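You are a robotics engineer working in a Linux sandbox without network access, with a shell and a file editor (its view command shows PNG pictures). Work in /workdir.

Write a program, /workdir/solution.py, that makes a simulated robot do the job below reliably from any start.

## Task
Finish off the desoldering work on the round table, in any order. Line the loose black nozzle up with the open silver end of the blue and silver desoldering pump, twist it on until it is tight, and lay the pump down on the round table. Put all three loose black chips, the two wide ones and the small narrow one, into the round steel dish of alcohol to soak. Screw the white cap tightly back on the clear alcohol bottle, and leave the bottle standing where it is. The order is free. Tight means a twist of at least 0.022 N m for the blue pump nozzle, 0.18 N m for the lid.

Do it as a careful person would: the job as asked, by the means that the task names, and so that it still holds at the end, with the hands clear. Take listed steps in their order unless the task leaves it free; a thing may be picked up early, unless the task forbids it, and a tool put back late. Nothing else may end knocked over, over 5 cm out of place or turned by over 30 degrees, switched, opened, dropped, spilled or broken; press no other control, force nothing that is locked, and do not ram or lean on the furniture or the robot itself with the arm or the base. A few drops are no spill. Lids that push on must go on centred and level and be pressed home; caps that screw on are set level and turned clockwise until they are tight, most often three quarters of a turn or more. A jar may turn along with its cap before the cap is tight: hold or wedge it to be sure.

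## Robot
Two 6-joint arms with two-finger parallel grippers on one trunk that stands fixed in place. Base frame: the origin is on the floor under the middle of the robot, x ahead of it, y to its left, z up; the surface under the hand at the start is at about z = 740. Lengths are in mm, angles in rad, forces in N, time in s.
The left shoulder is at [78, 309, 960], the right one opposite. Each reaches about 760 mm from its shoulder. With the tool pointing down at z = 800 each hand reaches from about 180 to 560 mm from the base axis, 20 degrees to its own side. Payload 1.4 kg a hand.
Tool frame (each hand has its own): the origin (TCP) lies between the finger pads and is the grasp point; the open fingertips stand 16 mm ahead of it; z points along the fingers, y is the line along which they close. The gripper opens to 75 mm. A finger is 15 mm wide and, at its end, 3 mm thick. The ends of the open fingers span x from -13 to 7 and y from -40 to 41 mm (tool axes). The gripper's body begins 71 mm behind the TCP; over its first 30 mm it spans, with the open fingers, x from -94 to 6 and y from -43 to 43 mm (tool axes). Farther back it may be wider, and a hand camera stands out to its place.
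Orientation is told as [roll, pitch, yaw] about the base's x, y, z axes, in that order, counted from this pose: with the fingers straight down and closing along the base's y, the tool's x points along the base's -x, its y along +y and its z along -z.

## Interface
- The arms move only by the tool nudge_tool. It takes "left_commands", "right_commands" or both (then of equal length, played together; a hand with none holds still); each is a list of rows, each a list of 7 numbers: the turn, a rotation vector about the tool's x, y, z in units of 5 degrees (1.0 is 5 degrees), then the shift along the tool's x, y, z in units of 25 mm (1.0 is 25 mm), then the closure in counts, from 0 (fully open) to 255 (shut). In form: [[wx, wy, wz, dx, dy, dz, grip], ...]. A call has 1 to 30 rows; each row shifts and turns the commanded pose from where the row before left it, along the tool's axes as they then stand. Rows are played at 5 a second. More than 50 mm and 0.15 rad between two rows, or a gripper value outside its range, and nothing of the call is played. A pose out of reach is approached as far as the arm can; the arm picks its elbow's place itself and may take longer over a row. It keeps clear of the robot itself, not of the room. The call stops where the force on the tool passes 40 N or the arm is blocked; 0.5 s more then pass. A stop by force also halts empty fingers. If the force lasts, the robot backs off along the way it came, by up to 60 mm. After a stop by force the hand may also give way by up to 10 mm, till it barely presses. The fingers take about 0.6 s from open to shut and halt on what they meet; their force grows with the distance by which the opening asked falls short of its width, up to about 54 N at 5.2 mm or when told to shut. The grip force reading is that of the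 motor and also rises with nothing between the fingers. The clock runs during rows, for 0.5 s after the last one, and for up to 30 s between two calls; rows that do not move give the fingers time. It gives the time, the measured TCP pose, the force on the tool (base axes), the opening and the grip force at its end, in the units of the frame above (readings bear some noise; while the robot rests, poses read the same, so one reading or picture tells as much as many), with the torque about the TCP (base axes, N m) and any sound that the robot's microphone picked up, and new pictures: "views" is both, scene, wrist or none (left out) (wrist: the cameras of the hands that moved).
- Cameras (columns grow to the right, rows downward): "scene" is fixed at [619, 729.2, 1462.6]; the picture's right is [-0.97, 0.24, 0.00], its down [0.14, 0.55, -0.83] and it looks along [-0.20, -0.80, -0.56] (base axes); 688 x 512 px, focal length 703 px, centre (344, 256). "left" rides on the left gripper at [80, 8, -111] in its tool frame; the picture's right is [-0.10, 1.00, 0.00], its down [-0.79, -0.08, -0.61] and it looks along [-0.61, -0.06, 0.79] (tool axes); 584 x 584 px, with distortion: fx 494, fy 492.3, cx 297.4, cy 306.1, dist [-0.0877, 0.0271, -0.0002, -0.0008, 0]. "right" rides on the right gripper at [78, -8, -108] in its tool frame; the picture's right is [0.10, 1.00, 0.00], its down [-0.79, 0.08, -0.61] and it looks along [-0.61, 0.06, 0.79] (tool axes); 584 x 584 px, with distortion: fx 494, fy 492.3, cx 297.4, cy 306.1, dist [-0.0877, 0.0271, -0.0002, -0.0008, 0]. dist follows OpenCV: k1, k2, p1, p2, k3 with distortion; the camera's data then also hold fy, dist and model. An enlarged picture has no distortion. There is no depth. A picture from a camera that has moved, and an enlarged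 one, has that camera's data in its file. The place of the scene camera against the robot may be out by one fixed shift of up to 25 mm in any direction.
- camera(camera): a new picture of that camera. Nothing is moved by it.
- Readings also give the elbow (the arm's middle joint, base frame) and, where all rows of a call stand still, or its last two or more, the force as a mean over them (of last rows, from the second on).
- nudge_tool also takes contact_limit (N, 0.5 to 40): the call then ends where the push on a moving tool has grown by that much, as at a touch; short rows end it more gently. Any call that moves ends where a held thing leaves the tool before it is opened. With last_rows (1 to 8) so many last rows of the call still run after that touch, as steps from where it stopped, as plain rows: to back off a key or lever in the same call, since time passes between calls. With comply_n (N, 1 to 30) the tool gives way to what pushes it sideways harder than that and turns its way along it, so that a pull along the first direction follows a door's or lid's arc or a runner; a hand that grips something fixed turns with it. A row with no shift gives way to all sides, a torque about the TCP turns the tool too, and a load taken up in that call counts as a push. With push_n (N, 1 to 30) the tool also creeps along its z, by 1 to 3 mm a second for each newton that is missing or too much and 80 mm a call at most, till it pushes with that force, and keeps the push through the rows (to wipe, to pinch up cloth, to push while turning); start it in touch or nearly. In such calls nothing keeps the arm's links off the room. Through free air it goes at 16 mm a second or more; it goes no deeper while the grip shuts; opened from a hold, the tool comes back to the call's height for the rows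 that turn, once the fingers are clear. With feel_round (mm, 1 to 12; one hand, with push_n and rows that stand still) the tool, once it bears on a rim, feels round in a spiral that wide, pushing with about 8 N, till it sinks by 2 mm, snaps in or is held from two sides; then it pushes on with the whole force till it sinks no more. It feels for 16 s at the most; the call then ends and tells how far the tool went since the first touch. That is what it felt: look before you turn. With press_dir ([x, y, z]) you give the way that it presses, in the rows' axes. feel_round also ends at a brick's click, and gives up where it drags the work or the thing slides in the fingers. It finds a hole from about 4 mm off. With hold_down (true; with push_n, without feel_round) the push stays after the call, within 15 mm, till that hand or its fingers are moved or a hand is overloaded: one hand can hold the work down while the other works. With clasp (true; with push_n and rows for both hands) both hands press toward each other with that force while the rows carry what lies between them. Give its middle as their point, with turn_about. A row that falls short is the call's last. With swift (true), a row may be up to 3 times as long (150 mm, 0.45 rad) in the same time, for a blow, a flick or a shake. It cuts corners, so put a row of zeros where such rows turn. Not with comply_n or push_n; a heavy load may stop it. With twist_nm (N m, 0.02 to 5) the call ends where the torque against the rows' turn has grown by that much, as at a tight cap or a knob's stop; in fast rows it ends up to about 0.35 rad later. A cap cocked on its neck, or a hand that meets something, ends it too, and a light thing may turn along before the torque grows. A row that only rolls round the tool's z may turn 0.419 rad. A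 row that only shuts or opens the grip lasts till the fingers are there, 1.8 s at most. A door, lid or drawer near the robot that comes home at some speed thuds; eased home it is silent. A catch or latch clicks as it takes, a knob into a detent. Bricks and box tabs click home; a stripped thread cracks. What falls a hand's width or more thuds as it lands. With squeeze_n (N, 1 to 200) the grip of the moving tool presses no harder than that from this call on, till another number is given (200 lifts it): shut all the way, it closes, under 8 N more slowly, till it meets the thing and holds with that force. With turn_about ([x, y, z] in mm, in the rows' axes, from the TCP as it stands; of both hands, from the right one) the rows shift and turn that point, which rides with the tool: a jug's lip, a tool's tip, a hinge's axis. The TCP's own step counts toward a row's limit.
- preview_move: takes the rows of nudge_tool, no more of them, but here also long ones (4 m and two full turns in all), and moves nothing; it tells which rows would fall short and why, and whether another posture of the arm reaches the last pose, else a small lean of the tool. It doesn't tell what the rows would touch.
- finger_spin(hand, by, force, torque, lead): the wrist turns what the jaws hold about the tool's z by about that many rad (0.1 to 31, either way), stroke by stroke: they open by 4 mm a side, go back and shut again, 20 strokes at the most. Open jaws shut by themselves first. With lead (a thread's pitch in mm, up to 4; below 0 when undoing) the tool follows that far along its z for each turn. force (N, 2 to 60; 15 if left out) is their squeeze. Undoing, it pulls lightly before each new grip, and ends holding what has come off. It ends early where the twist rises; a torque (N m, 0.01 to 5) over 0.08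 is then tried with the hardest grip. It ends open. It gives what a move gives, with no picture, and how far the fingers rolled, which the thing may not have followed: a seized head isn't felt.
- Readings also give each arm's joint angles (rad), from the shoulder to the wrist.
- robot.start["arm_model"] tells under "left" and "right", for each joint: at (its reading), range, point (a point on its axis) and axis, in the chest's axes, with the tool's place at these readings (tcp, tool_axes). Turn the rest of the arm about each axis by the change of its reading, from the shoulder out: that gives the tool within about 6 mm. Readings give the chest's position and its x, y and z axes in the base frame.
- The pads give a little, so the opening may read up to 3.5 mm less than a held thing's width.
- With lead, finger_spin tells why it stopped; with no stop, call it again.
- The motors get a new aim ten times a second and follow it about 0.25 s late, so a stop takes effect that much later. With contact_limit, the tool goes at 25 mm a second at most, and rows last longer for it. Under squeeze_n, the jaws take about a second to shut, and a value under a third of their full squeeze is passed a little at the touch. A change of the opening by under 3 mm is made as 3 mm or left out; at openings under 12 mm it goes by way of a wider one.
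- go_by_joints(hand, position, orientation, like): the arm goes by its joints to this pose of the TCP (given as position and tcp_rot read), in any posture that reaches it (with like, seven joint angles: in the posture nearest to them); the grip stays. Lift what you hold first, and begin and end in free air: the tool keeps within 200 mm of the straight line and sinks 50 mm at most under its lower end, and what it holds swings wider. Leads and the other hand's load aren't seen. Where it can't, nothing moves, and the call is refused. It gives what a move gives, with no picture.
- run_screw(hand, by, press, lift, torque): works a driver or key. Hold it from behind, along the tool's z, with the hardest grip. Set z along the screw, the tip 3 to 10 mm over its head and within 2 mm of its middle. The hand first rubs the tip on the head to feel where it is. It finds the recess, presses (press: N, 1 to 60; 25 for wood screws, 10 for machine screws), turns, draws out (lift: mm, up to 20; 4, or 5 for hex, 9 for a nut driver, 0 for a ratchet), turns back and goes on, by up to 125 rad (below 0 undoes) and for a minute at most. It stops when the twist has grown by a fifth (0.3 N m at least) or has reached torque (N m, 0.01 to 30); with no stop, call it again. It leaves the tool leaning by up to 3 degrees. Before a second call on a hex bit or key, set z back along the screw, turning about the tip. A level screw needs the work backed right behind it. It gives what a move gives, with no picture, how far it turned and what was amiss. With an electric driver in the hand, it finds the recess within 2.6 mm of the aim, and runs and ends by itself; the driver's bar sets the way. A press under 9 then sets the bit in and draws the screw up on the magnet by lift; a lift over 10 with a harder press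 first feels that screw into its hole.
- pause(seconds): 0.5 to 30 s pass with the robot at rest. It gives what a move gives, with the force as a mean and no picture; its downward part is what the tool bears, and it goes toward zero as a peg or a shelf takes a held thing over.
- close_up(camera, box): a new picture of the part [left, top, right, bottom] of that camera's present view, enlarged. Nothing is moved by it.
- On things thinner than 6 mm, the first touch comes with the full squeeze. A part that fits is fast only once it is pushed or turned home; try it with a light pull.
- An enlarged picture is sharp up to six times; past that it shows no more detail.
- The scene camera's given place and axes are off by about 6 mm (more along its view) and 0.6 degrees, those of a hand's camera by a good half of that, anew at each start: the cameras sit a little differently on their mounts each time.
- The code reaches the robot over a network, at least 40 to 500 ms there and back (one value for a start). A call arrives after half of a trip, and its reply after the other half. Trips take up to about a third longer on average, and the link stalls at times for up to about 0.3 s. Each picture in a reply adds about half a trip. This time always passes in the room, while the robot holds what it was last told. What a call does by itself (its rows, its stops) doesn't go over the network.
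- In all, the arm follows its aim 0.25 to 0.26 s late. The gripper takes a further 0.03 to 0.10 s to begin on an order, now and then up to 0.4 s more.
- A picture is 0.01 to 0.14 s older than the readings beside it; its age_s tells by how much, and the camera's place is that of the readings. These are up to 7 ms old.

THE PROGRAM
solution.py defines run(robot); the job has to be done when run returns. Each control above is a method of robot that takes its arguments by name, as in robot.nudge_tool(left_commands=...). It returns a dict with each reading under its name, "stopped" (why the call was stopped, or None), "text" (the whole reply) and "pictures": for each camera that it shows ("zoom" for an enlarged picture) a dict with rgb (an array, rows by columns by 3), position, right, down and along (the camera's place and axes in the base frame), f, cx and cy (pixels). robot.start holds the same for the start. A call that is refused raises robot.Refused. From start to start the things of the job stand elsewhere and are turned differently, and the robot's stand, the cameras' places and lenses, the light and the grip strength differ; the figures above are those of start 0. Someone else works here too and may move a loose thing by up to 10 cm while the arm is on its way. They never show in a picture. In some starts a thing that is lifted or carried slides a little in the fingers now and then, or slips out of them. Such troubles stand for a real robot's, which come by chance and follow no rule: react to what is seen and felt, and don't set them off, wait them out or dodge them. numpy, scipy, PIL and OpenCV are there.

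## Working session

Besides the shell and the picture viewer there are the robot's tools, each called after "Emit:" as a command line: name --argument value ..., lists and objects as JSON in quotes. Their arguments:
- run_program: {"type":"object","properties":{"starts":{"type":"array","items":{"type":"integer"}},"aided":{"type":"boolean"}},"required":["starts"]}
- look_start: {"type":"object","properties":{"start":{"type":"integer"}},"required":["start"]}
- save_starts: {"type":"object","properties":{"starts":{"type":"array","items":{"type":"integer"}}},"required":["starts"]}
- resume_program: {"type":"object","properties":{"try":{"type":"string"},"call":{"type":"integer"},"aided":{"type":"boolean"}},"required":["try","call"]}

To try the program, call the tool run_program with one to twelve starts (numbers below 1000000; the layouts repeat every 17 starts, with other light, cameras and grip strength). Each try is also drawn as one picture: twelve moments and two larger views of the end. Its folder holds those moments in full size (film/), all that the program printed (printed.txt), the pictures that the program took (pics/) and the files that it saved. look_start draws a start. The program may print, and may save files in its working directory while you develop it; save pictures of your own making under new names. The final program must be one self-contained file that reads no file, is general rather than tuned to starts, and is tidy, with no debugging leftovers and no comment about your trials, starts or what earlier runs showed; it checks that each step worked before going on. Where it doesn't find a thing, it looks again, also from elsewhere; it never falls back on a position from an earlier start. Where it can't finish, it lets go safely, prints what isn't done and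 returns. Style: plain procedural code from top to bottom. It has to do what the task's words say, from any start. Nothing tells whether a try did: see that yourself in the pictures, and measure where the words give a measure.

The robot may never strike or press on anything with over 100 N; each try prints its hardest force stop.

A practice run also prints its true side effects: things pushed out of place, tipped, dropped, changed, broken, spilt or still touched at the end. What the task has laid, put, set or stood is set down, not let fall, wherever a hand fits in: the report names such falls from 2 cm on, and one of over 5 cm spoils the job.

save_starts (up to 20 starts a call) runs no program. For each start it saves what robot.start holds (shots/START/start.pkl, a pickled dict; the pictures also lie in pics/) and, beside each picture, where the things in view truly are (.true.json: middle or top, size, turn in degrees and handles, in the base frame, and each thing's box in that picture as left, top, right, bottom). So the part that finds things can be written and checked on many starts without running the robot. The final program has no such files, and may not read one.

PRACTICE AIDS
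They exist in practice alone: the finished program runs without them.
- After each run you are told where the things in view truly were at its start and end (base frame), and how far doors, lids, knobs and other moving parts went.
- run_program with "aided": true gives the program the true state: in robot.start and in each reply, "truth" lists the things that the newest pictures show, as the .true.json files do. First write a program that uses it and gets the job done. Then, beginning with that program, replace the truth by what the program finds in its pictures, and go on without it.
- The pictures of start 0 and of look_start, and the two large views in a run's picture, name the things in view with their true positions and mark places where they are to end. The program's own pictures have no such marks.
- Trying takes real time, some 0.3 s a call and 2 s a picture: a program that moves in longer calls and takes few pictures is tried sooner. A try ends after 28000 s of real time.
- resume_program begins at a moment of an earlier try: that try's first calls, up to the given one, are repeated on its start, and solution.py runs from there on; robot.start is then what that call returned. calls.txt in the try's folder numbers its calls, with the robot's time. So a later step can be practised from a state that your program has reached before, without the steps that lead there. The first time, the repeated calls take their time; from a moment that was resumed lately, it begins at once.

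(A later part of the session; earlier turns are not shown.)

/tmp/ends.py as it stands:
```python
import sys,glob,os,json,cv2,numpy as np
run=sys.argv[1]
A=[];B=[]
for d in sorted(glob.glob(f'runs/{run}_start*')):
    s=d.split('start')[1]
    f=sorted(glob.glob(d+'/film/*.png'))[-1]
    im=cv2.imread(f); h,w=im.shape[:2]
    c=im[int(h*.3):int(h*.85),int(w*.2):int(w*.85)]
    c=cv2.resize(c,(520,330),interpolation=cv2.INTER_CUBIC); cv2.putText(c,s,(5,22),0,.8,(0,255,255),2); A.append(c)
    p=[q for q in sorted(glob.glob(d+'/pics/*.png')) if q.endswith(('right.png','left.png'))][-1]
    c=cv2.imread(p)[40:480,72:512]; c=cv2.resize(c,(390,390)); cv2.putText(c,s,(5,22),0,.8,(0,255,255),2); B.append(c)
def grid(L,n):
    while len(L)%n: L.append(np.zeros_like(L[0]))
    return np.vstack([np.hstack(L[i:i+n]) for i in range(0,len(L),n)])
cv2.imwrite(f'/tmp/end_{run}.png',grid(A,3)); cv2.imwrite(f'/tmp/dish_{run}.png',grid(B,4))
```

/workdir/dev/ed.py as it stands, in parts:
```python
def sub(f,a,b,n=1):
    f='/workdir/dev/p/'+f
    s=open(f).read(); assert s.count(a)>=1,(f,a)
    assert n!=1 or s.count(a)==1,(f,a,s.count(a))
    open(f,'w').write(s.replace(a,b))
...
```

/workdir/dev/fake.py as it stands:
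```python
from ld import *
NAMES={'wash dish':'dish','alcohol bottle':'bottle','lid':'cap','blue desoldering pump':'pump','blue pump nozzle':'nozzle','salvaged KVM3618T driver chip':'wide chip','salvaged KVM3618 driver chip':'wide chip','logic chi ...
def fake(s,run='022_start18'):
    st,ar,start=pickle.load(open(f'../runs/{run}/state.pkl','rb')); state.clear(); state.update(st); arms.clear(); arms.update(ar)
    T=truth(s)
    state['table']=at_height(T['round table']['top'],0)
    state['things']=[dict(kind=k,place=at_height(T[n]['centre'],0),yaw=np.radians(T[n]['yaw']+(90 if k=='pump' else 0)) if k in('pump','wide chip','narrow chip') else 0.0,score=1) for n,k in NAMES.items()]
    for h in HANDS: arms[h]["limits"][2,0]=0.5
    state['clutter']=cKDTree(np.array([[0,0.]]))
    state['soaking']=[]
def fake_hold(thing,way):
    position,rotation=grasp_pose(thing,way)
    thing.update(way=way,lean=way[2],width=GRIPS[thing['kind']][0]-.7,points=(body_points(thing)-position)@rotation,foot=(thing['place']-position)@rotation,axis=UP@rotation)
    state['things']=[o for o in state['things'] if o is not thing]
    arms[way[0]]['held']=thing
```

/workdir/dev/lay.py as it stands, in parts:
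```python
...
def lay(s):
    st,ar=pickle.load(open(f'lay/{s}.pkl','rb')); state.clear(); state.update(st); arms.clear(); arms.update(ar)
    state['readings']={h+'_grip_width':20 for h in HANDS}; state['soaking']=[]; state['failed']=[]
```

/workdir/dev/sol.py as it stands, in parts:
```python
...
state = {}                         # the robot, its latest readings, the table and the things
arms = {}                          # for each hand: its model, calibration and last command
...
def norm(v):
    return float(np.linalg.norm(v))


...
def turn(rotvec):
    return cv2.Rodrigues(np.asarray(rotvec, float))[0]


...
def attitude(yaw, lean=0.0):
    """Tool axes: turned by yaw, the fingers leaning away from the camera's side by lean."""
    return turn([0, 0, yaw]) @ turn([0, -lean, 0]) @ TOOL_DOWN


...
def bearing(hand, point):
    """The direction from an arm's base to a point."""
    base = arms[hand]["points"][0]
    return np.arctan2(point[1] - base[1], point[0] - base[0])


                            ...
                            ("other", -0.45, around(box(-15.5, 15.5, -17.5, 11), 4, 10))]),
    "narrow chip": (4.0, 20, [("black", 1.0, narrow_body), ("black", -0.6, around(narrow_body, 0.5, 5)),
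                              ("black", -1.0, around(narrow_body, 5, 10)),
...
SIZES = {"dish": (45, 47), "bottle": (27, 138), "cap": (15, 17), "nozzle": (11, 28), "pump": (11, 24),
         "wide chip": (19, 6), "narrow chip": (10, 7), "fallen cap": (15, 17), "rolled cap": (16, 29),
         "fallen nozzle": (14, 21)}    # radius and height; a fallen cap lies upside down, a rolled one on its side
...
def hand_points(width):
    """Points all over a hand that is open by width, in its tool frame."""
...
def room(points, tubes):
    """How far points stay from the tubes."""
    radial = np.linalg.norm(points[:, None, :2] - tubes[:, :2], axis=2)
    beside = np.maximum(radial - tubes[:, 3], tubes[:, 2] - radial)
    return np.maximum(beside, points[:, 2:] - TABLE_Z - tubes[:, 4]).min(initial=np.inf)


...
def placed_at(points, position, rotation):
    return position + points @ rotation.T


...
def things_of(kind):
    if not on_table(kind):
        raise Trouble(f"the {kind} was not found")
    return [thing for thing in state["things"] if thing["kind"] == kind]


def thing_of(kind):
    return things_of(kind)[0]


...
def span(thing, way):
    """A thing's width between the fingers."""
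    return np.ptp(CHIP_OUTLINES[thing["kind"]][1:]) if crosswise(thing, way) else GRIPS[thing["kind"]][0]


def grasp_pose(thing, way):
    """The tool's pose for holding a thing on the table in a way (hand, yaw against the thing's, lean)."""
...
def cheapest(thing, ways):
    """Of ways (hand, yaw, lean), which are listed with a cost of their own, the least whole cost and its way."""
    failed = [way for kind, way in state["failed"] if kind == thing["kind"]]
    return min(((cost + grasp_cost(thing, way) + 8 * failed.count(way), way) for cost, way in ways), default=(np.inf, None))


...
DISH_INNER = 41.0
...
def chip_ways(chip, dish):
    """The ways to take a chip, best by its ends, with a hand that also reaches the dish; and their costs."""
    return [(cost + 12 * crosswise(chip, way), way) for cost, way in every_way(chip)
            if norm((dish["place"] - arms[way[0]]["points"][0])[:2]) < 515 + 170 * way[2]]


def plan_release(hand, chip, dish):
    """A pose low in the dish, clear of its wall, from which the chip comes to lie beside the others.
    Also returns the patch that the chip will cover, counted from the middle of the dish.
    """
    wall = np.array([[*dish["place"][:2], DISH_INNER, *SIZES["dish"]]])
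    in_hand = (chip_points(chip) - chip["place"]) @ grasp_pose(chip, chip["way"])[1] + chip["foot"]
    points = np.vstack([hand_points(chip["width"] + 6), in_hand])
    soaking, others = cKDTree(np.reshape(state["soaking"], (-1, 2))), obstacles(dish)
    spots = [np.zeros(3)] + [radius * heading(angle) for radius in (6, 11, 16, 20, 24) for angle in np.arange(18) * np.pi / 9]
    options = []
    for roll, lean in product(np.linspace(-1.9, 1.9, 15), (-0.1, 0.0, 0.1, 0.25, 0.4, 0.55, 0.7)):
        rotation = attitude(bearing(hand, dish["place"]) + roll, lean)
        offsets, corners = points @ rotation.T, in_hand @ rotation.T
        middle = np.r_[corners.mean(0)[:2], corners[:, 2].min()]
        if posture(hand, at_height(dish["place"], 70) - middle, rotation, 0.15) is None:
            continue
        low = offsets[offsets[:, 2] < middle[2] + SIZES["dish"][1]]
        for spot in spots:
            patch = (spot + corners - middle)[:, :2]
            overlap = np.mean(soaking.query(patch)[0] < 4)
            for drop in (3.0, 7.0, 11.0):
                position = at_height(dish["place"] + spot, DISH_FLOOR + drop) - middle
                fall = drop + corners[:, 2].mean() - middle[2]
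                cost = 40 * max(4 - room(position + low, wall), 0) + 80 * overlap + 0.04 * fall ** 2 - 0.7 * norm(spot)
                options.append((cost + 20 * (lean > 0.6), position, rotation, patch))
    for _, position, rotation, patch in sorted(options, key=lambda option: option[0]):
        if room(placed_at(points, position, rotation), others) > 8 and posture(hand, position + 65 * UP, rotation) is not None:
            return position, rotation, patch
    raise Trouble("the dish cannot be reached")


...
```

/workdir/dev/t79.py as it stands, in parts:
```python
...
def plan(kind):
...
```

View /tmp/end_041.png

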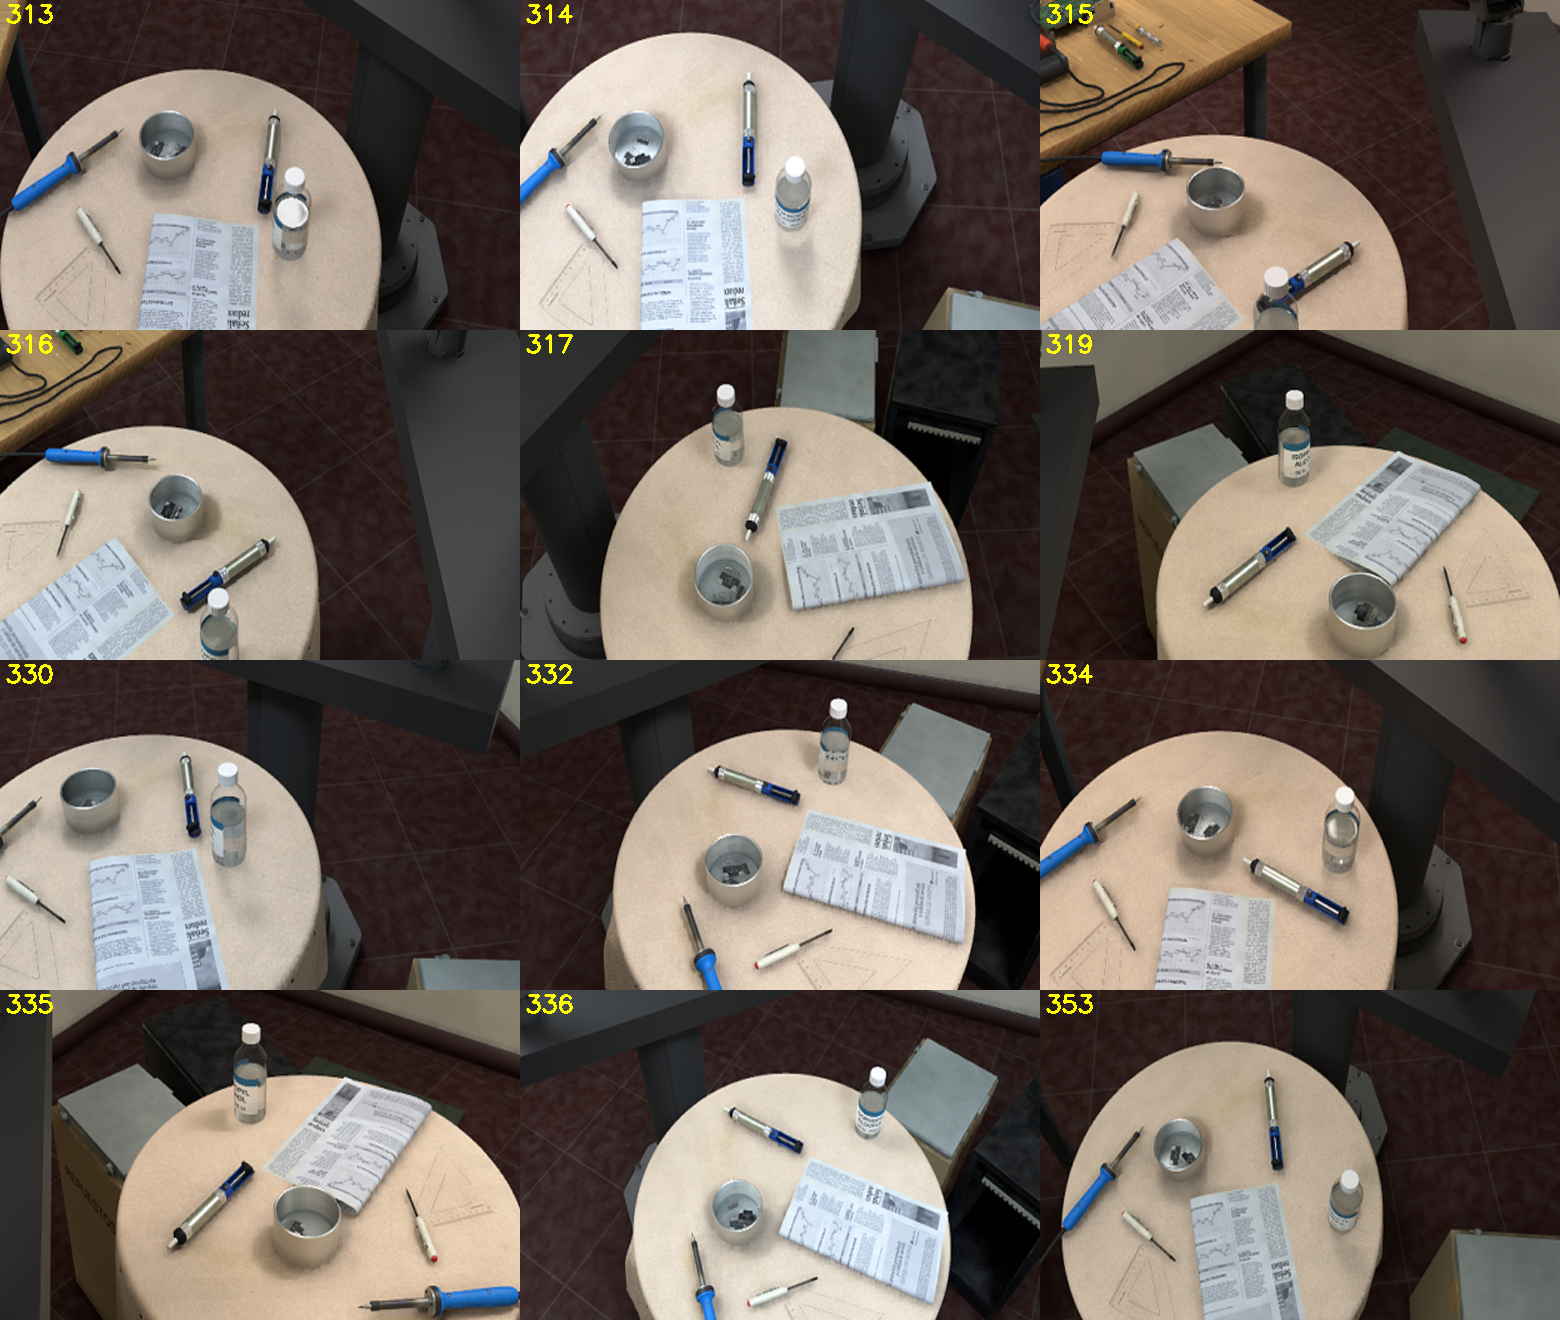

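View /tmp/dish_041.png

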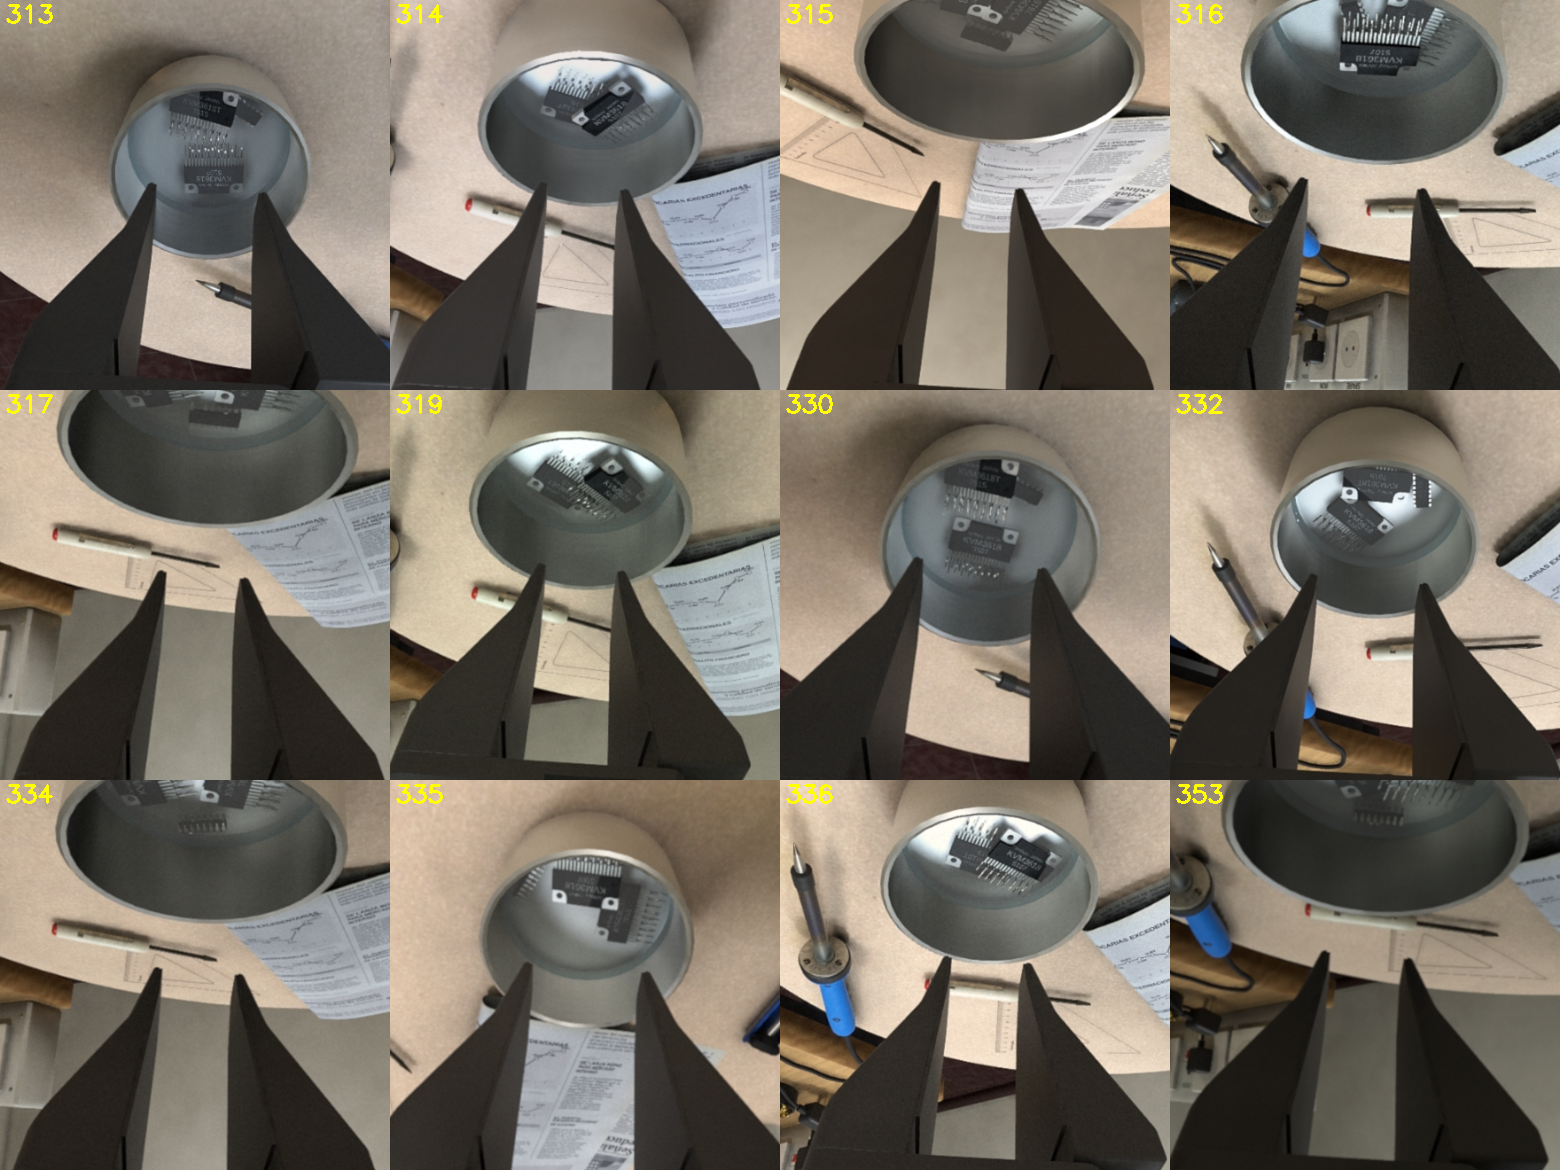

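```bash
cd /workdir
cp /tmp/ends.py dev/ends.py; cat dev/lay.py; ls dev/lay dev/p; cat dev/build.sh; cat dev/ed.py; grep -l plan_release dev/t*.py dev/x*.py
```

```text
from fake import *
import sol
def lay(s):
    st,ar=pickle.load(open(f'lay/{s}.pkl','rb')); state.clear(); state.update(st); arms.clear(); arms.update(ar)
    state['readings']={h+'_grip_width':20 for h in HANDS}; state['soaking']=[]; state['failed']=[]
dev/lay:
0.pkl
1.pkl
10.pkl
11.pkl
12.pkl
13.pkl
14.pkl
15.pkl
16.pkl
2.pkl
3.pkl
4.pkl
5.pkl
6.pkl
7.pkl
8.pkl
9.pkl

dev/p:
a_head.py
b_kin.py
c_move.py
d_view.py
e_cloth.py
f_survey.py
g_find.py
h_fit.py
i_space.py
j_look.py
k_pick.py
l_screw.py
m_cap.py
n_nozzle.py
o_chips.py
p_run.py
y_log.py
#!/bin/bash
# build.sh experiment.py : parts + logging + experiment -> solution.py
cd /workdir/dev; cat p/[a-w]_*.py p/y_log.py "$@" > ../solution.py; cat p/[a-w]_*.py > sol.py
def sub(f,a,b,n=1):
    f='/workdir/dev/p/'+f
    s=open(f).read(); assert s.count(a)>=1,(f,a)
    assert n!=1 or s.count(a)==1,(f,a,s.count(a))
    open(f,'w').write(s.replace(a,b))
def func(f,name,text):
    """replace a top-level function"""
    import re
    f='/workdir/dev/p/'+f
    s=open(f).read(); a=s.index('def '+name+'('); m=re.search(r'\n\n\n(?=\S)|\n\n\n\Z|\n*\Z',s[a:]); b=a+m.start()
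    open(f,'w').write(s[:a]+text.strip('\n')+s[b:])
dev/t29.py
dev/t46.py
dev/t79.py
dev/t80.py
dev/x20.py
```

```bash
cd /workdir/dev; cat t80.py; cat fake.py | head -30; cat p/[a-w]_*.py > sol.py; diff <(python3 -c "print(open('sol.py').read().rstrip('\n'))") final1.py && echo parts==final
cat > t95.py <<'E'
from lay import *
import time
np.set_printoptions(precision=1,suppress=True)
N=int(sys.argv[1]) if len(sys.argv)>1 else 17
tiles=[]
for s in range(N):
    lay(s); dish=thing_of('dish'); out=f"{s:2d} r{norm((dish['place']-arms['right']['points'][0])[:2]):.0f} l{norm((dish['place']-arms['left']['points'][0])[:2]):.0f}"
    im=np.full((300,300,3),255,np.uint8); cv2.circle(im,(150,150),123,(0,0,0),1)
    for k,kind in enumerate(('wide chip','wide chip','narrow chip')):
        chip=min(things_of(kind), key=lambda chip: cheapest(chip, chip_ways(chip, dish))[0])
        way=cheapest(chip,chip_ways(chip,dish))[1]; hand=way[0]
        p,R=grasp_pose(chip,way)
        chip.update(way=way,lean=way[2],width=span(chip,way),foot=(chip['place']-p)@R)
        state['things']=[t for t in state['things'] if t is not chip]
        t=time.time(); pos,rot,patch=plan_release(hand,chip,dish); t=time.time()-t
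        ov=np.mean(cKDTree(np.reshape(state['soaking'],(-1,2))).query(patch)[0]<3)
        state['soaking'].append(patch)
        wall=np.array([[*dish['place'][:2],DISH_INNER,*SIZES['dish']]])
        out+=f" | {hand[0]} pl{way[2]:.2f} rl{np.arccos(-rot[2,2]):.2f} ov{ov:.2f} w{room(placed_at(hand_points(chip['width']+6),pos,rot),wall):.1f} {t:.1f}s"
        cv2.polylines(im,[cv2.convexHull((150-3*patch[:,::-1]).astype(np.int32))],True,[(255,0,0),(0,150,0),(0,0,255)][k],2)
    cv2.putText(im,str(s),(3,20),0,.7,(0,0,0),2); tiles.append(im); print(out,flush=True)
while len(tiles)%6: tiles.append(np.zeros_like(tiles[0]))
cv2.imwrite('/tmp/plan.png',cv2.resize(np.vstack([np.hstack(tiles[i:i+6]) for i in range(0,len(tiles),6)]),None,fx=.7,fy=.7,interpolation=cv2.INTER_AREA))
E
python3 t95.py
```

```text
from lay import *
for s in range(17):
    lay(s); print(s,[round(norm((thing_of('dish')['place']-arms[h]['points'][0])[:2])) for h in HANDS],end='; ')
print()
for d in (540,560,570,580,590,600,610):
  o=[]
  for lean in (0.25,0.4,0.55,0.7):
    lay(1); dish=thing_of('dish'); dish['place']=at_height(arms['right']['points'][0]+d*heading(0.3),0); state['things']=[dish,thing_of('wide chip')]
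    chip=thing_of('wide chip'); fake_hold(chip,('right',np.pi/2,lean))
    try: p,R,_=plan_release('right',chip,dish); o.append('%.2f'%np.arccos(-R[2,2]))
    except Trouble: o.append('-')
  print(d,o,flush=True)
from ld import *
NAMES={'wash dish':'dish','alcohol bottle':'bottle','lid':'cap','blue desoldering pump':'pump','blue pump nozzle':'nozzle','salvaged KVM3618T driver chip':'wide chip','salvaged KVM3618 driver chip':'wide chip','logic chip':'narrow chip'}
def fake(s,run='022_start18'):
    st,ar,start=pickle.load(open(f'../runs/{run}/state.pkl','rb')); state.clear(); state.update(st); arms.clear(); arms.update(ar)
    T=truth(s)
    state['table']=at_height(T['round table']['top'],0)
    state['things']=[dict(kind=k,place=at_height(T[n]['centre'],0),yaw=np.radians(T[n]['yaw']+(90 if k=='pump' else 0)) if k in('pump','wide chip','narrow chip') else 0.0,score=1) for n,k in NAMES.items()]
    for h in HANDS: arms[h]["limits"][2,0]=0.5
    state['clutter']=cKDTree(np.array([[0,0.]]))
    state['soaking']=[]
def fake_hold(thing,way):
    position,rotation=grasp_pose(thing,way)
    thing.update(way=way,lean=way[2],width=GRIPS[thing['kind']][0]-.7,points=(body_points(thing)-position)@rotation,foot=(thing['place']-position)@rotation,axis=UP@rotation)
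    state['things']=[o for o in state['things'] if o is not thing]
    arms[way[0]]['held']=thing
parts==final
 0 r470 l602 | r pl0.25 rl0.10 ov0.00 w4.5 0.8s | r pl0.25 rl0.10 ov0.02 w4.8 0.9s | r pl0.55 rl0.00 ov0.02 w5.6 0.9s
 1 r517 l612 | r pl0.25 rl0.55 ov0.00 w4.6 0.6s | r pl0.25 rl0.55 ov0.08 w5.1 0.6s | r pl0.25 rl0.70 ov0.00 w4.9 0.6s
 2 r464 l567 | r pl0.25 rl0.10 ov0.00 w4.3 0.8s | r pl0.25 rl0.10 ov0.02 w4.3 0.9s | r pl0.00 rl0.00 ov0.20 w4.3 0.9s
 3 r501 l497 | r pl0.25 rl0.10 ov0.00 w4.5 0.7s | l pl0.25 rl0.10 ov0.18 w5.1 0.7s | r pl0.25 rl0.55 ov0.00 w4.7 0.7s
 4 r419 l595 | r pl0.25 rl0.10 ov0.00 w4.4 0.9s | r pl0.70 rl0.00 ov0.00 w4.0 1.0s | r pl0.00 rl0.10 ov0.00 w4.1 1.0s
 5 r466 l494 | r pl0.25 rl0.10 ov0.00 w4.4 0.8s | r pl0.25 rl0.55 ov0.00 w4.6 0.9s | r pl0.25 rl0.00 ov0.00 w3.6 0.9s
 6 r500 l515 | r pl0.25 rl0.10 ov0.00 w4.0 0.7s | r pl0.25 rl0.10 ov0.04 w4.3 0.7s | r pl0.25 rl0.70 ov0.02 w4.5 0.7s
 7 r504 l612 | r pl0.25 rl0.10 ov0.00 w4.4 0.6s | r pl0.70 rl0.10 ov0.00 w4.3 0.7s | r pl0.25 rl0.70 ov0.00 w4.2 0.7s
 8 r561 l683 | r pl0.40 rl0.55 ov0.00 w4.2 0.3s | r pl0.40 rl0.55 ov0.43 w5.2 0.4s | r pl0.55 rl0.40 ov0.31 w5.1 0.3s
 9 r505 l581 | r pl0.25 rl0.10 ov0.00 w4.5 0.6s | l pl0.40 rl0.55 ov0.49 w4.5 0.3s | r pl0.00 rl0.10 ov0.00 w4.4 0.6s
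10 r553 l585 | r pl0.25 rl0.55 ov0.00 w4.6 0.4s | r pl0.25 rl0.55 ov0.31 w5.0 0.4s | l pl0.70 rl0.55 ov0.76 w4.8 0.4s
11 r499 l580 | r pl0.25 rl0.10 ov0.00 w4.3 0.7s | r pl0.25 rl0.10 ov0.02 w4.2 0.7s | r pl0.70 rl0.25 ov0.10 w4.0 0.7s
12 r480 l590 | r pl0.25 rl0.10 ov0.00 w4.0 0.8s | r pl0.25 rl0.10 ov0.08 w4.2 0.8s | r pl0.25 rl0.70 ov0.00 w4.5 0.8s
13 r554 l586 | l pl0.55 rl0.55 ov0.00 w3.8 0.3s | r pl0.25 rl0.55 ov0.33 w4.7 0.4s | r pl0.70 rl0.40 ov0.49 w5.7 0.4s
14 r461 l575 | r pl0.25 rl0.10 ov0.00 w4.2 0.8s | r pl0.25 rl0.10 ov0.02 w4.2 0.9s | r pl0.25 rl0.55 ov0.02 w4.7 0.9s
15 r543 l643 | r pl0.25 rl0.55 ov0.00 w6.0 0.5s | r pl0.25 rl0.55 ov0.24 w4.6 0.4s | r pl0.70 rl0.40 ov0.65 w4.4 0.5s
16 r505 l584 | r pl0.25 rl0.10 ov0.00 w4.6 0.6s | r pl0.55 rl0.00 ov0.04 w4.8 0.6s | r pl0.70 rl0.25 ov0.33 w4.4 0.7s
```

View /tmp/plan.png

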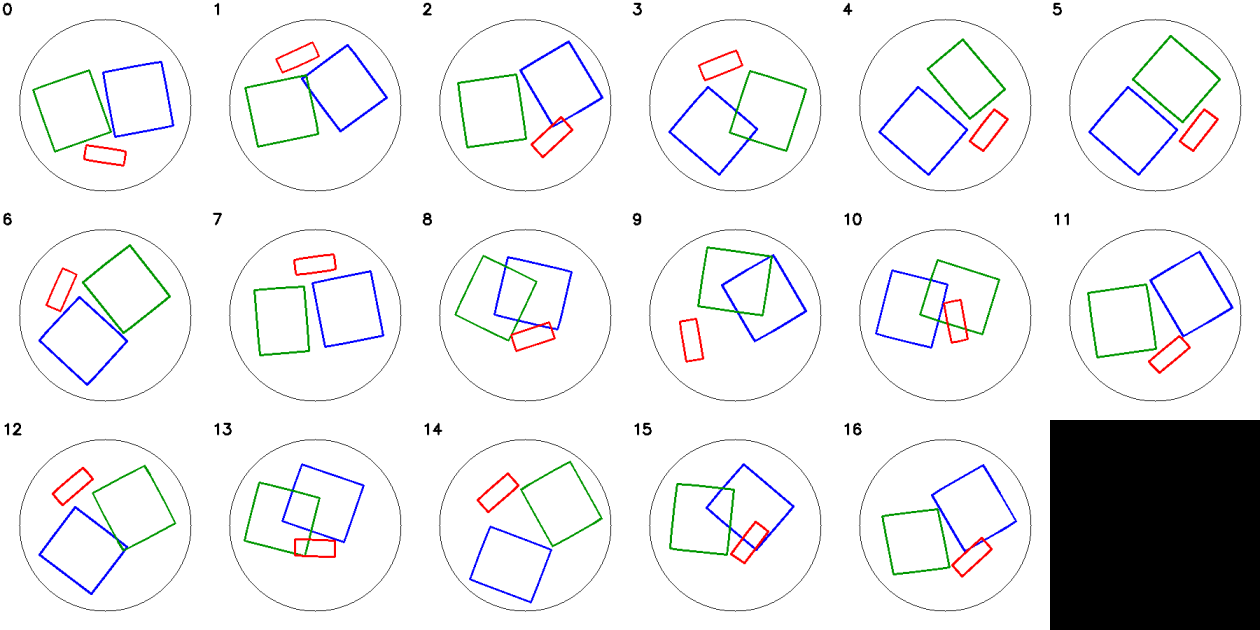

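```bash
cd /workdir; head -c 1500 runs/041_start332/calls.txt; echo; cat runs/041_start332/printed.txt; cat runs/041_start332/pics/513_right.json; echo; cat dev/p/y_log.py
```

```text
1 4.3 s nudge_tool
2 9.0 s nudge_tool
3 9.2 s camera
4 9.4 s close_up
5 9.7 s close_up
6 13.4 s nudge_tool
7 13.6 s camera
8 17.3 s nudge_tool
9 17.5 s camera
10 20.6 s nudge_tool
11 20.8 s camera
12 24.7 s nudge_tool
13 24.8 s camera
14 27.6 s nudge_tool
15 27.7 s camera
16 32.5 s nudge_tool
17 36.5 s nudge_tool
18 36.7 s camera
19 40.4 s nudge_tool
20 40.6 s camera
21 43.7 s nudge_tool
22 43.9 s camera
23 47.8 s nudge_tool
24 48.0 s camera
25 50.9 s nudge_tool
26 51.0 s camera
27 56.0 s nudge_tool
28 89.9 s nudge_tool
29 91.2 s nudge_tool
30 92.4 s nudge_tool
31 92.6 s camera
32 93.1 s close_up
33 94.4 s nudge_tool
34 95.9 s nudge_tool
35 96.0 s camera
36 96.5 s close_up
37 97.5 s nudge_tool
38 98.4 s nudge_tool
39 99.5 s nudge_tool
40 101.0 s nudge_tool
41 102.6 s nudge_tool
42 106.5 s nudge_tool
43 109.2 s nudge_tool
44 110.1 s nudge_tool
45 110.2 s camera
46 110.8 s close_up
47 111.2 s close_up
48 112.8 s nudge_tool
49 112.9 s camera
50 113.5 s close_up
51 113.8 s close_up
52 114.8 s nudge_tool
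53 116.5 s nudge_tool
54 118.0 s nudge_tool
55 119.5 s nudge_tool
56 121.0 s nudge_tool
57 126.2 s nudge_tool
58 127.3 s nudge_tool
59 132.2 s nudge_tool
60 132.3 s camera
61 132.8 s close_up
62 134.1 s nudge_tool
63 135.9 s nudge_tool
64 136.2 s camera
65 137.3 s nudge_tool
66 138.2 s nudge_tool
67 140.0 s nudge_tool
68 147.1 s nudge_tool
69 148.7 s nudge_tool
70 149.8 s nudge_tool
71 150.0 s camera
72 150.2 s close_up
73 152.5 s nudge_tool
74 152.6 s camera
75 152.9 s close_up
7
An attempt to screw the cap on the bottle failed: the right hand did not get where it was sent.
An attempt to put a wide chip into the dish failed: the fingers missed the wide chip.
An attempt to put a wide chip into the dish failed: the right hand did not get where it was sent.
All steps are done.
{"position": [487.6, 80.1, 855.3], "right": [-0.8749, -0.4664, -0.1306], "down": [0.0176, -0.3001, 0.9537], "along": [-0.484, 0.8321, 0.2708], "f": 494.0, "cx": 297.4, "cy": 306.1, "fy": 492.3, "dist": [-0.0877, 0.0271, -0.0002, -0.0008, 0], "model": "radial", "age_s": 0.025}


import os, pickle, time, sys, traceback
np.set_printoptions(precision=1, suppress=True, linewidth=200)
LOG = []; TRACE=open('trace.txt','w'); FITS=[]
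def note(*a):
    print(f"[{len(LOG)} {state['readings'].get('time_s')}]",*a,file=TRACE,flush=True)
_call = call
def call(name, **a):
    r = _call(name, **a)
    LOG.append((name, a, {k: v for k, v in r.items() if k != 'pictures'}, r.get('pictures')))
    if r.get('stopped'): note('STOP',r['stopped'][:90])
    for l in r['text'].split('\n'):
        if 'sound' in l or 'hear' in l: note('SOUND',l)
    return r
def dump(extra=None):
    pickle.dump((state['robot'].start, LOG, extra), open('log.pkl', 'wb'))
def tr(*names):
    return [(t['name'][-8:],t.get('centre'),t.get('yaw'),t.get('tilt')) for t in state['readings'].get('truth',[]) if any(t['name'].endswith(n) for n in names)]
def say(tag,hand):
    r=state['readings']; p,R=tool_pose(hand)
    note(tag,p,'F',r[hand+'_force'],r[hand+'_moment'],'w',r[hand+'_grip_width'])
def snap(middle,reach=70): return scene_close_up(np.array(middle,float),reach)
def keep(name='state.pkl'):
    pickle.dump(({k:v for k,v in state.items() if k not in('robot','bare')},arms,state['robot'].start),open(name,'wb'))
def restore(robot,path):
    st,ar,start=pickle.load(open(path,'rb')); state.update(st); arms.update(ar); state['robot']=robot; state['readings'].update(robot.start)
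def short(x):
    if isinstance(x,dict): return (x.get('kind'),short(x.get('place')),short(x.get('yaw')),short(x.get('score'))) if 'kind' in x else 'view'
    if isinstance(x,np.ndarray): return str(np.round(x,2 if np.abs(x).max()<=1 else 1).tolist()).replace(' ','') if x.size<=6 else 'M'
    if isinstance(x,(float,np.floating)): return round(float(x),2)
    if isinstance(x,(list,tuple)): return [short(i) for i in x] if len(x)<5 else '...'
    return x
def watch(name,after=None,args=True):
    f=globals()[name]
    def g(*a,**k):
        try: r=f(*a,**k)
        except Exception as e: note(name,'RAISED',repr(e)[:150]); raise
        more=after(r,*a,**k) if after else ''
        if more!='SKIP': note(name,*(str(short(i)).replace("'",'') for i in (a if args else ())),'->',str(short(r)).replace("'",''),more)
        return r
    globals()[name]=g
def fitlog(r,views,shape,origin,axis,spread,*a,**k):
    FITS.append((len(LOG),[{k:v for k,v in w.items() if k not in('tone','free','points','pixels')} for w in views],shape,origin,axis,spread,r)); return f'{shape[0]} d={short(r[0]-origin)}'
watch('fit_round',fitlog,False)
watch('find',lambda r,*a,**k:'',False); watch('refine_flat',lambda r,v,t,*a,**k:f"d={short(r['place']-t['place'])} dyaw={r['yaw']-t['yaw']:.2f}" if len(v)==1 else 'SKIP',False); watch('best_way'); watch('plan_tipping',args=False); watch('stand_up'); watch('fit_nozzle',args=False); watch('plan_meeting'); watch('set_down'); watch('stroke_range')
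watch('pick_up',lambda r,t,w:f"w={t['width']} foot={short(t['foot'])}")
watch('twist',lambda r,h,*a,**k:f"{short(list(a[3:]))} F={state['readings'][h+'_force']} Mz={state['readings'][h+'_moment'][2]} off={short(foot_of(h,a[0])-a[1])} yaw={yaw_of(h):.2f} {tr('nozzle','g pump') if a[0]['lean']<.3 else tr('lid','bottle')}" if len(a)>4 else 'SKIP',False)
watch('seat_cap',lambda r,h,c,b,*a:short(foot_of(h,c)-b['place']),False); watch('start_thread',args=False); watch('plan_release',args=False)
watch('plan_tightening',lambda r,b:short([r[0],r[1],r[2]['lean'],r[3:]]),False)
watch('check_left_in_dish',lambda r,*a:tr('chip','dish'),False); watch('wait_aside',lambda r,h,*a:short(tool_pose(h)[0]),False)
_look=look
def look(hand):
    v=_look(hand)
    if 'points' not in v: note('unregistered',hand)
    return v
_hand_view=hand_view
_play=play
def play(hand,path,touching=False,**o):
    if 'twist_nm' in o and 'truth' in state['robot'].start: o['views']='wrist'
    return _play(hand,path,touching,**o)
_find_all=find_all
def find_all(views):
    _find_all(views)
    if not os.path.exists('state.pkl'): keep()
_run=run
def run(robot):
    try: _run(robot)
    except Exception: note(traceback.format_exc()); raise
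    finally: dump(FITS)
_line=line
def line(hand,position,rotation=None,step=15.0,touching=False):
    before=tool_pose(hand)[0]
    _line(hand,position,rotation,step,touching)
    if touching:
        h=arms[hand]['held']; R=tool_pose(hand)[1]
        note('touch',hand,h and h['kind'],'from',short(before-position),'miss',short(tool_pose(hand)[0]-position),'foot',h and short(foot_of(hand,h)),'F',state['readings'][hand+'_force'])
```

```bash
cd /workdir/dev; cp -r p p_final1; python3 - <<'E'
from ed import *
sub('o_chips.py','''    for roll, lean in product(np.linspace(-1.9, 1.9, 15), (-0.1, 0.0, 0.1, 0.25, 0.4, 0.55, 0.7)):
        rotation = attitude(bearing(hand, dish["place"]) + roll, lean)
''','''    for roll, lean, bank in product(np.linspace(-1.9, 1.9, 15), (-0.1, 0.0, 0.1, 0.25, 0.4, 0.55, 0.7), (0.0, -0.15, 0.15, -0.3, 0.3)):
        rotation = attitude(bearing(hand, dish["place"]) + roll, lean) @ turn([bank, 0, 0])
''')
sub('o_chips.py','options.append((cost + 20 * (lean > 0.6), position','options.append((cost + 20 * (lean > 0.6) + 5 * abs(bank), position')
E
cat p/[a-w]_*.py > sol.py; sed -i 's/rl{np.arccos(-rot\[2,2\]):.2f}/rl{np.arccos(-rot[2,2]):.2f} b{rot[2,1]:.2f}/' t95.py; python3 t95.py
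```

```text
 0 r470 l602 | r pl0.25 rl0.10 b0.00 ov0.00 w4.5 3.6s | r pl0.25 rl0.10 b0.00 ov0.02 w4.8 3.8s | r pl0.55 rl0.15 b0.15 ov0.00 w4.2 3.9s
 1 r517 l612 | r pl0.25 rl0.55 b0.00 ov0.00 w4.6 2.9s | r pl0.25 rl0.50 b0.27 ov0.02 w4.1 2.9s | r pl0.25 rl0.71 b0.11 ov0.08 w4.5 3.0s
 2 r464 l567 | r pl0.25 rl0.10 b0.00 ov0.00 w4.3 3.6s | r pl0.25 rl0.10 b0.00 ov0.02 w4.3 3.8s | r pl0.00 rl0.62 b-0.25 ov0.10 w4.1 3.8s
 3 r501 l497 | r pl0.25 rl0.10 b0.00 ov0.00 w4.5 3.2s | l pl0.25 rl0.50 b0.27 ov0.04 w4.4 3.4s | r pl0.25 rl0.70 b0.00 ov0.00 w4.3 3.5s
 4 r419 l595 | r pl0.25 rl0.10 b0.00 ov0.00 w4.4 4.3s | r pl0.70 rl0.00 b0.00 ov0.00 w4.0 4.3s | r pl0.00 rl0.10 b0.00 ov0.00 w4.1 4.6s
 5 r466 l494 | r pl0.25 rl0.10 b0.00 ov0.00 w4.4 3.6s | r pl0.25 rl0.55 b0.00 ov0.00 w4.6 3.6s | r pl0.25 rl0.00 b0.00 ov0.00 w3.6 3.6s
 6 r500 l515 | r pl0.25 rl0.10 b0.00 ov0.00 w4.0 3.2s | r pl0.25 rl0.10 b0.00 ov0.04 w4.3 3.2s | r pl0.25 rl0.70 b0.00 ov0.02 w4.5 3.2s
 7 r504 l612 | r pl0.25 rl0.10 b0.00 ov0.00 w4.4 3.0s | r pl0.70 rl0.10 b0.00 ov0.00 w4.3 3.1s | r pl0.25 rl0.70 b0.00 ov0.00 w4.2 3.1s
 8 r561 l683 | r pl0.40 rl0.55 b0.00 ov0.00 w4.2 2.2s | r pl0.40 rl0.57 b0.13 ov0.33 w4.9 2.3s | r pl0.55 rl0.40 b0.00 ov0.29 w5.1 2.4s
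 9 r505 l581 | r pl0.25 rl0.10 b0.00 ov0.00 w4.5 3.0s | l pl0.40 rl0.50 b0.27 ov0.33 w4.0 2.1s | r pl0.00 rl0.10 b0.00 ov0.00 w4.4 3.3s
10 r553 l585 | r pl0.25 rl0.55 b0.00 ov0.00 w4.6 2.2s | r pl0.25 rl0.50 b-0.27 ov0.06 w4.1 2.2s | l pl0.70 rl0.30 b0.30 ov0.06 w4.2 2.0s
11 r499 l580 | r pl0.25 rl0.10 b0.00 ov0.00 w4.3 3.0s | r pl0.25 rl0.10 b0.00 ov0.02 w4.2 3.0s | r pl0.70 rl0.29 b0.14 ov0.06 w4.4 3.1s
12 r480 l590 | r pl0.25 rl0.10 b0.00 ov0.00 w4.0 3.2s | r pl0.25 rl0.10 b0.00 ov0.08 w4.2 3.4s | r pl0.25 rl0.62 b-0.25 ov0.02 w4.0 3.3s
13 r554 l586 | l pl0.55 rl0.50 b0.27 ov0.00 w4.1 1.8s | r pl0.25 rl0.50 b0.27 ov0.16 w3.9 2.1s | r pl0.70 rl0.39 b-0.29 ov0.02 w6.5 2.1s
14 r461 l575 | r pl0.25 rl0.10 b0.00 ov0.00 w4.2 3.4s | r pl0.25 rl0.10 b0.00 ov0.02 w4.2 3.6s | r pl0.25 rl0.39 b0.29 ov0.00 w4.4 3.8s
15 r543 l643 | r pl0.25 rl0.29 b-0.14 ov0.00 w4.5 2.3s | r pl0.25 rl0.55 b0.00 ov0.22 w4.0 2.3s | r pl0.70 rl0.32 b0.29 ov0.33 w4.1 2.3s
16 r505 l584 | r pl0.25 rl0.10 b0.00 ov0.00 w4.6 2.8s | r pl0.55 rl0.15 b0.15 ov0.04 w4.3 2.8s | r pl0.70 rl0.32 b0.29 ov0.00 w4.2 2.9s
```

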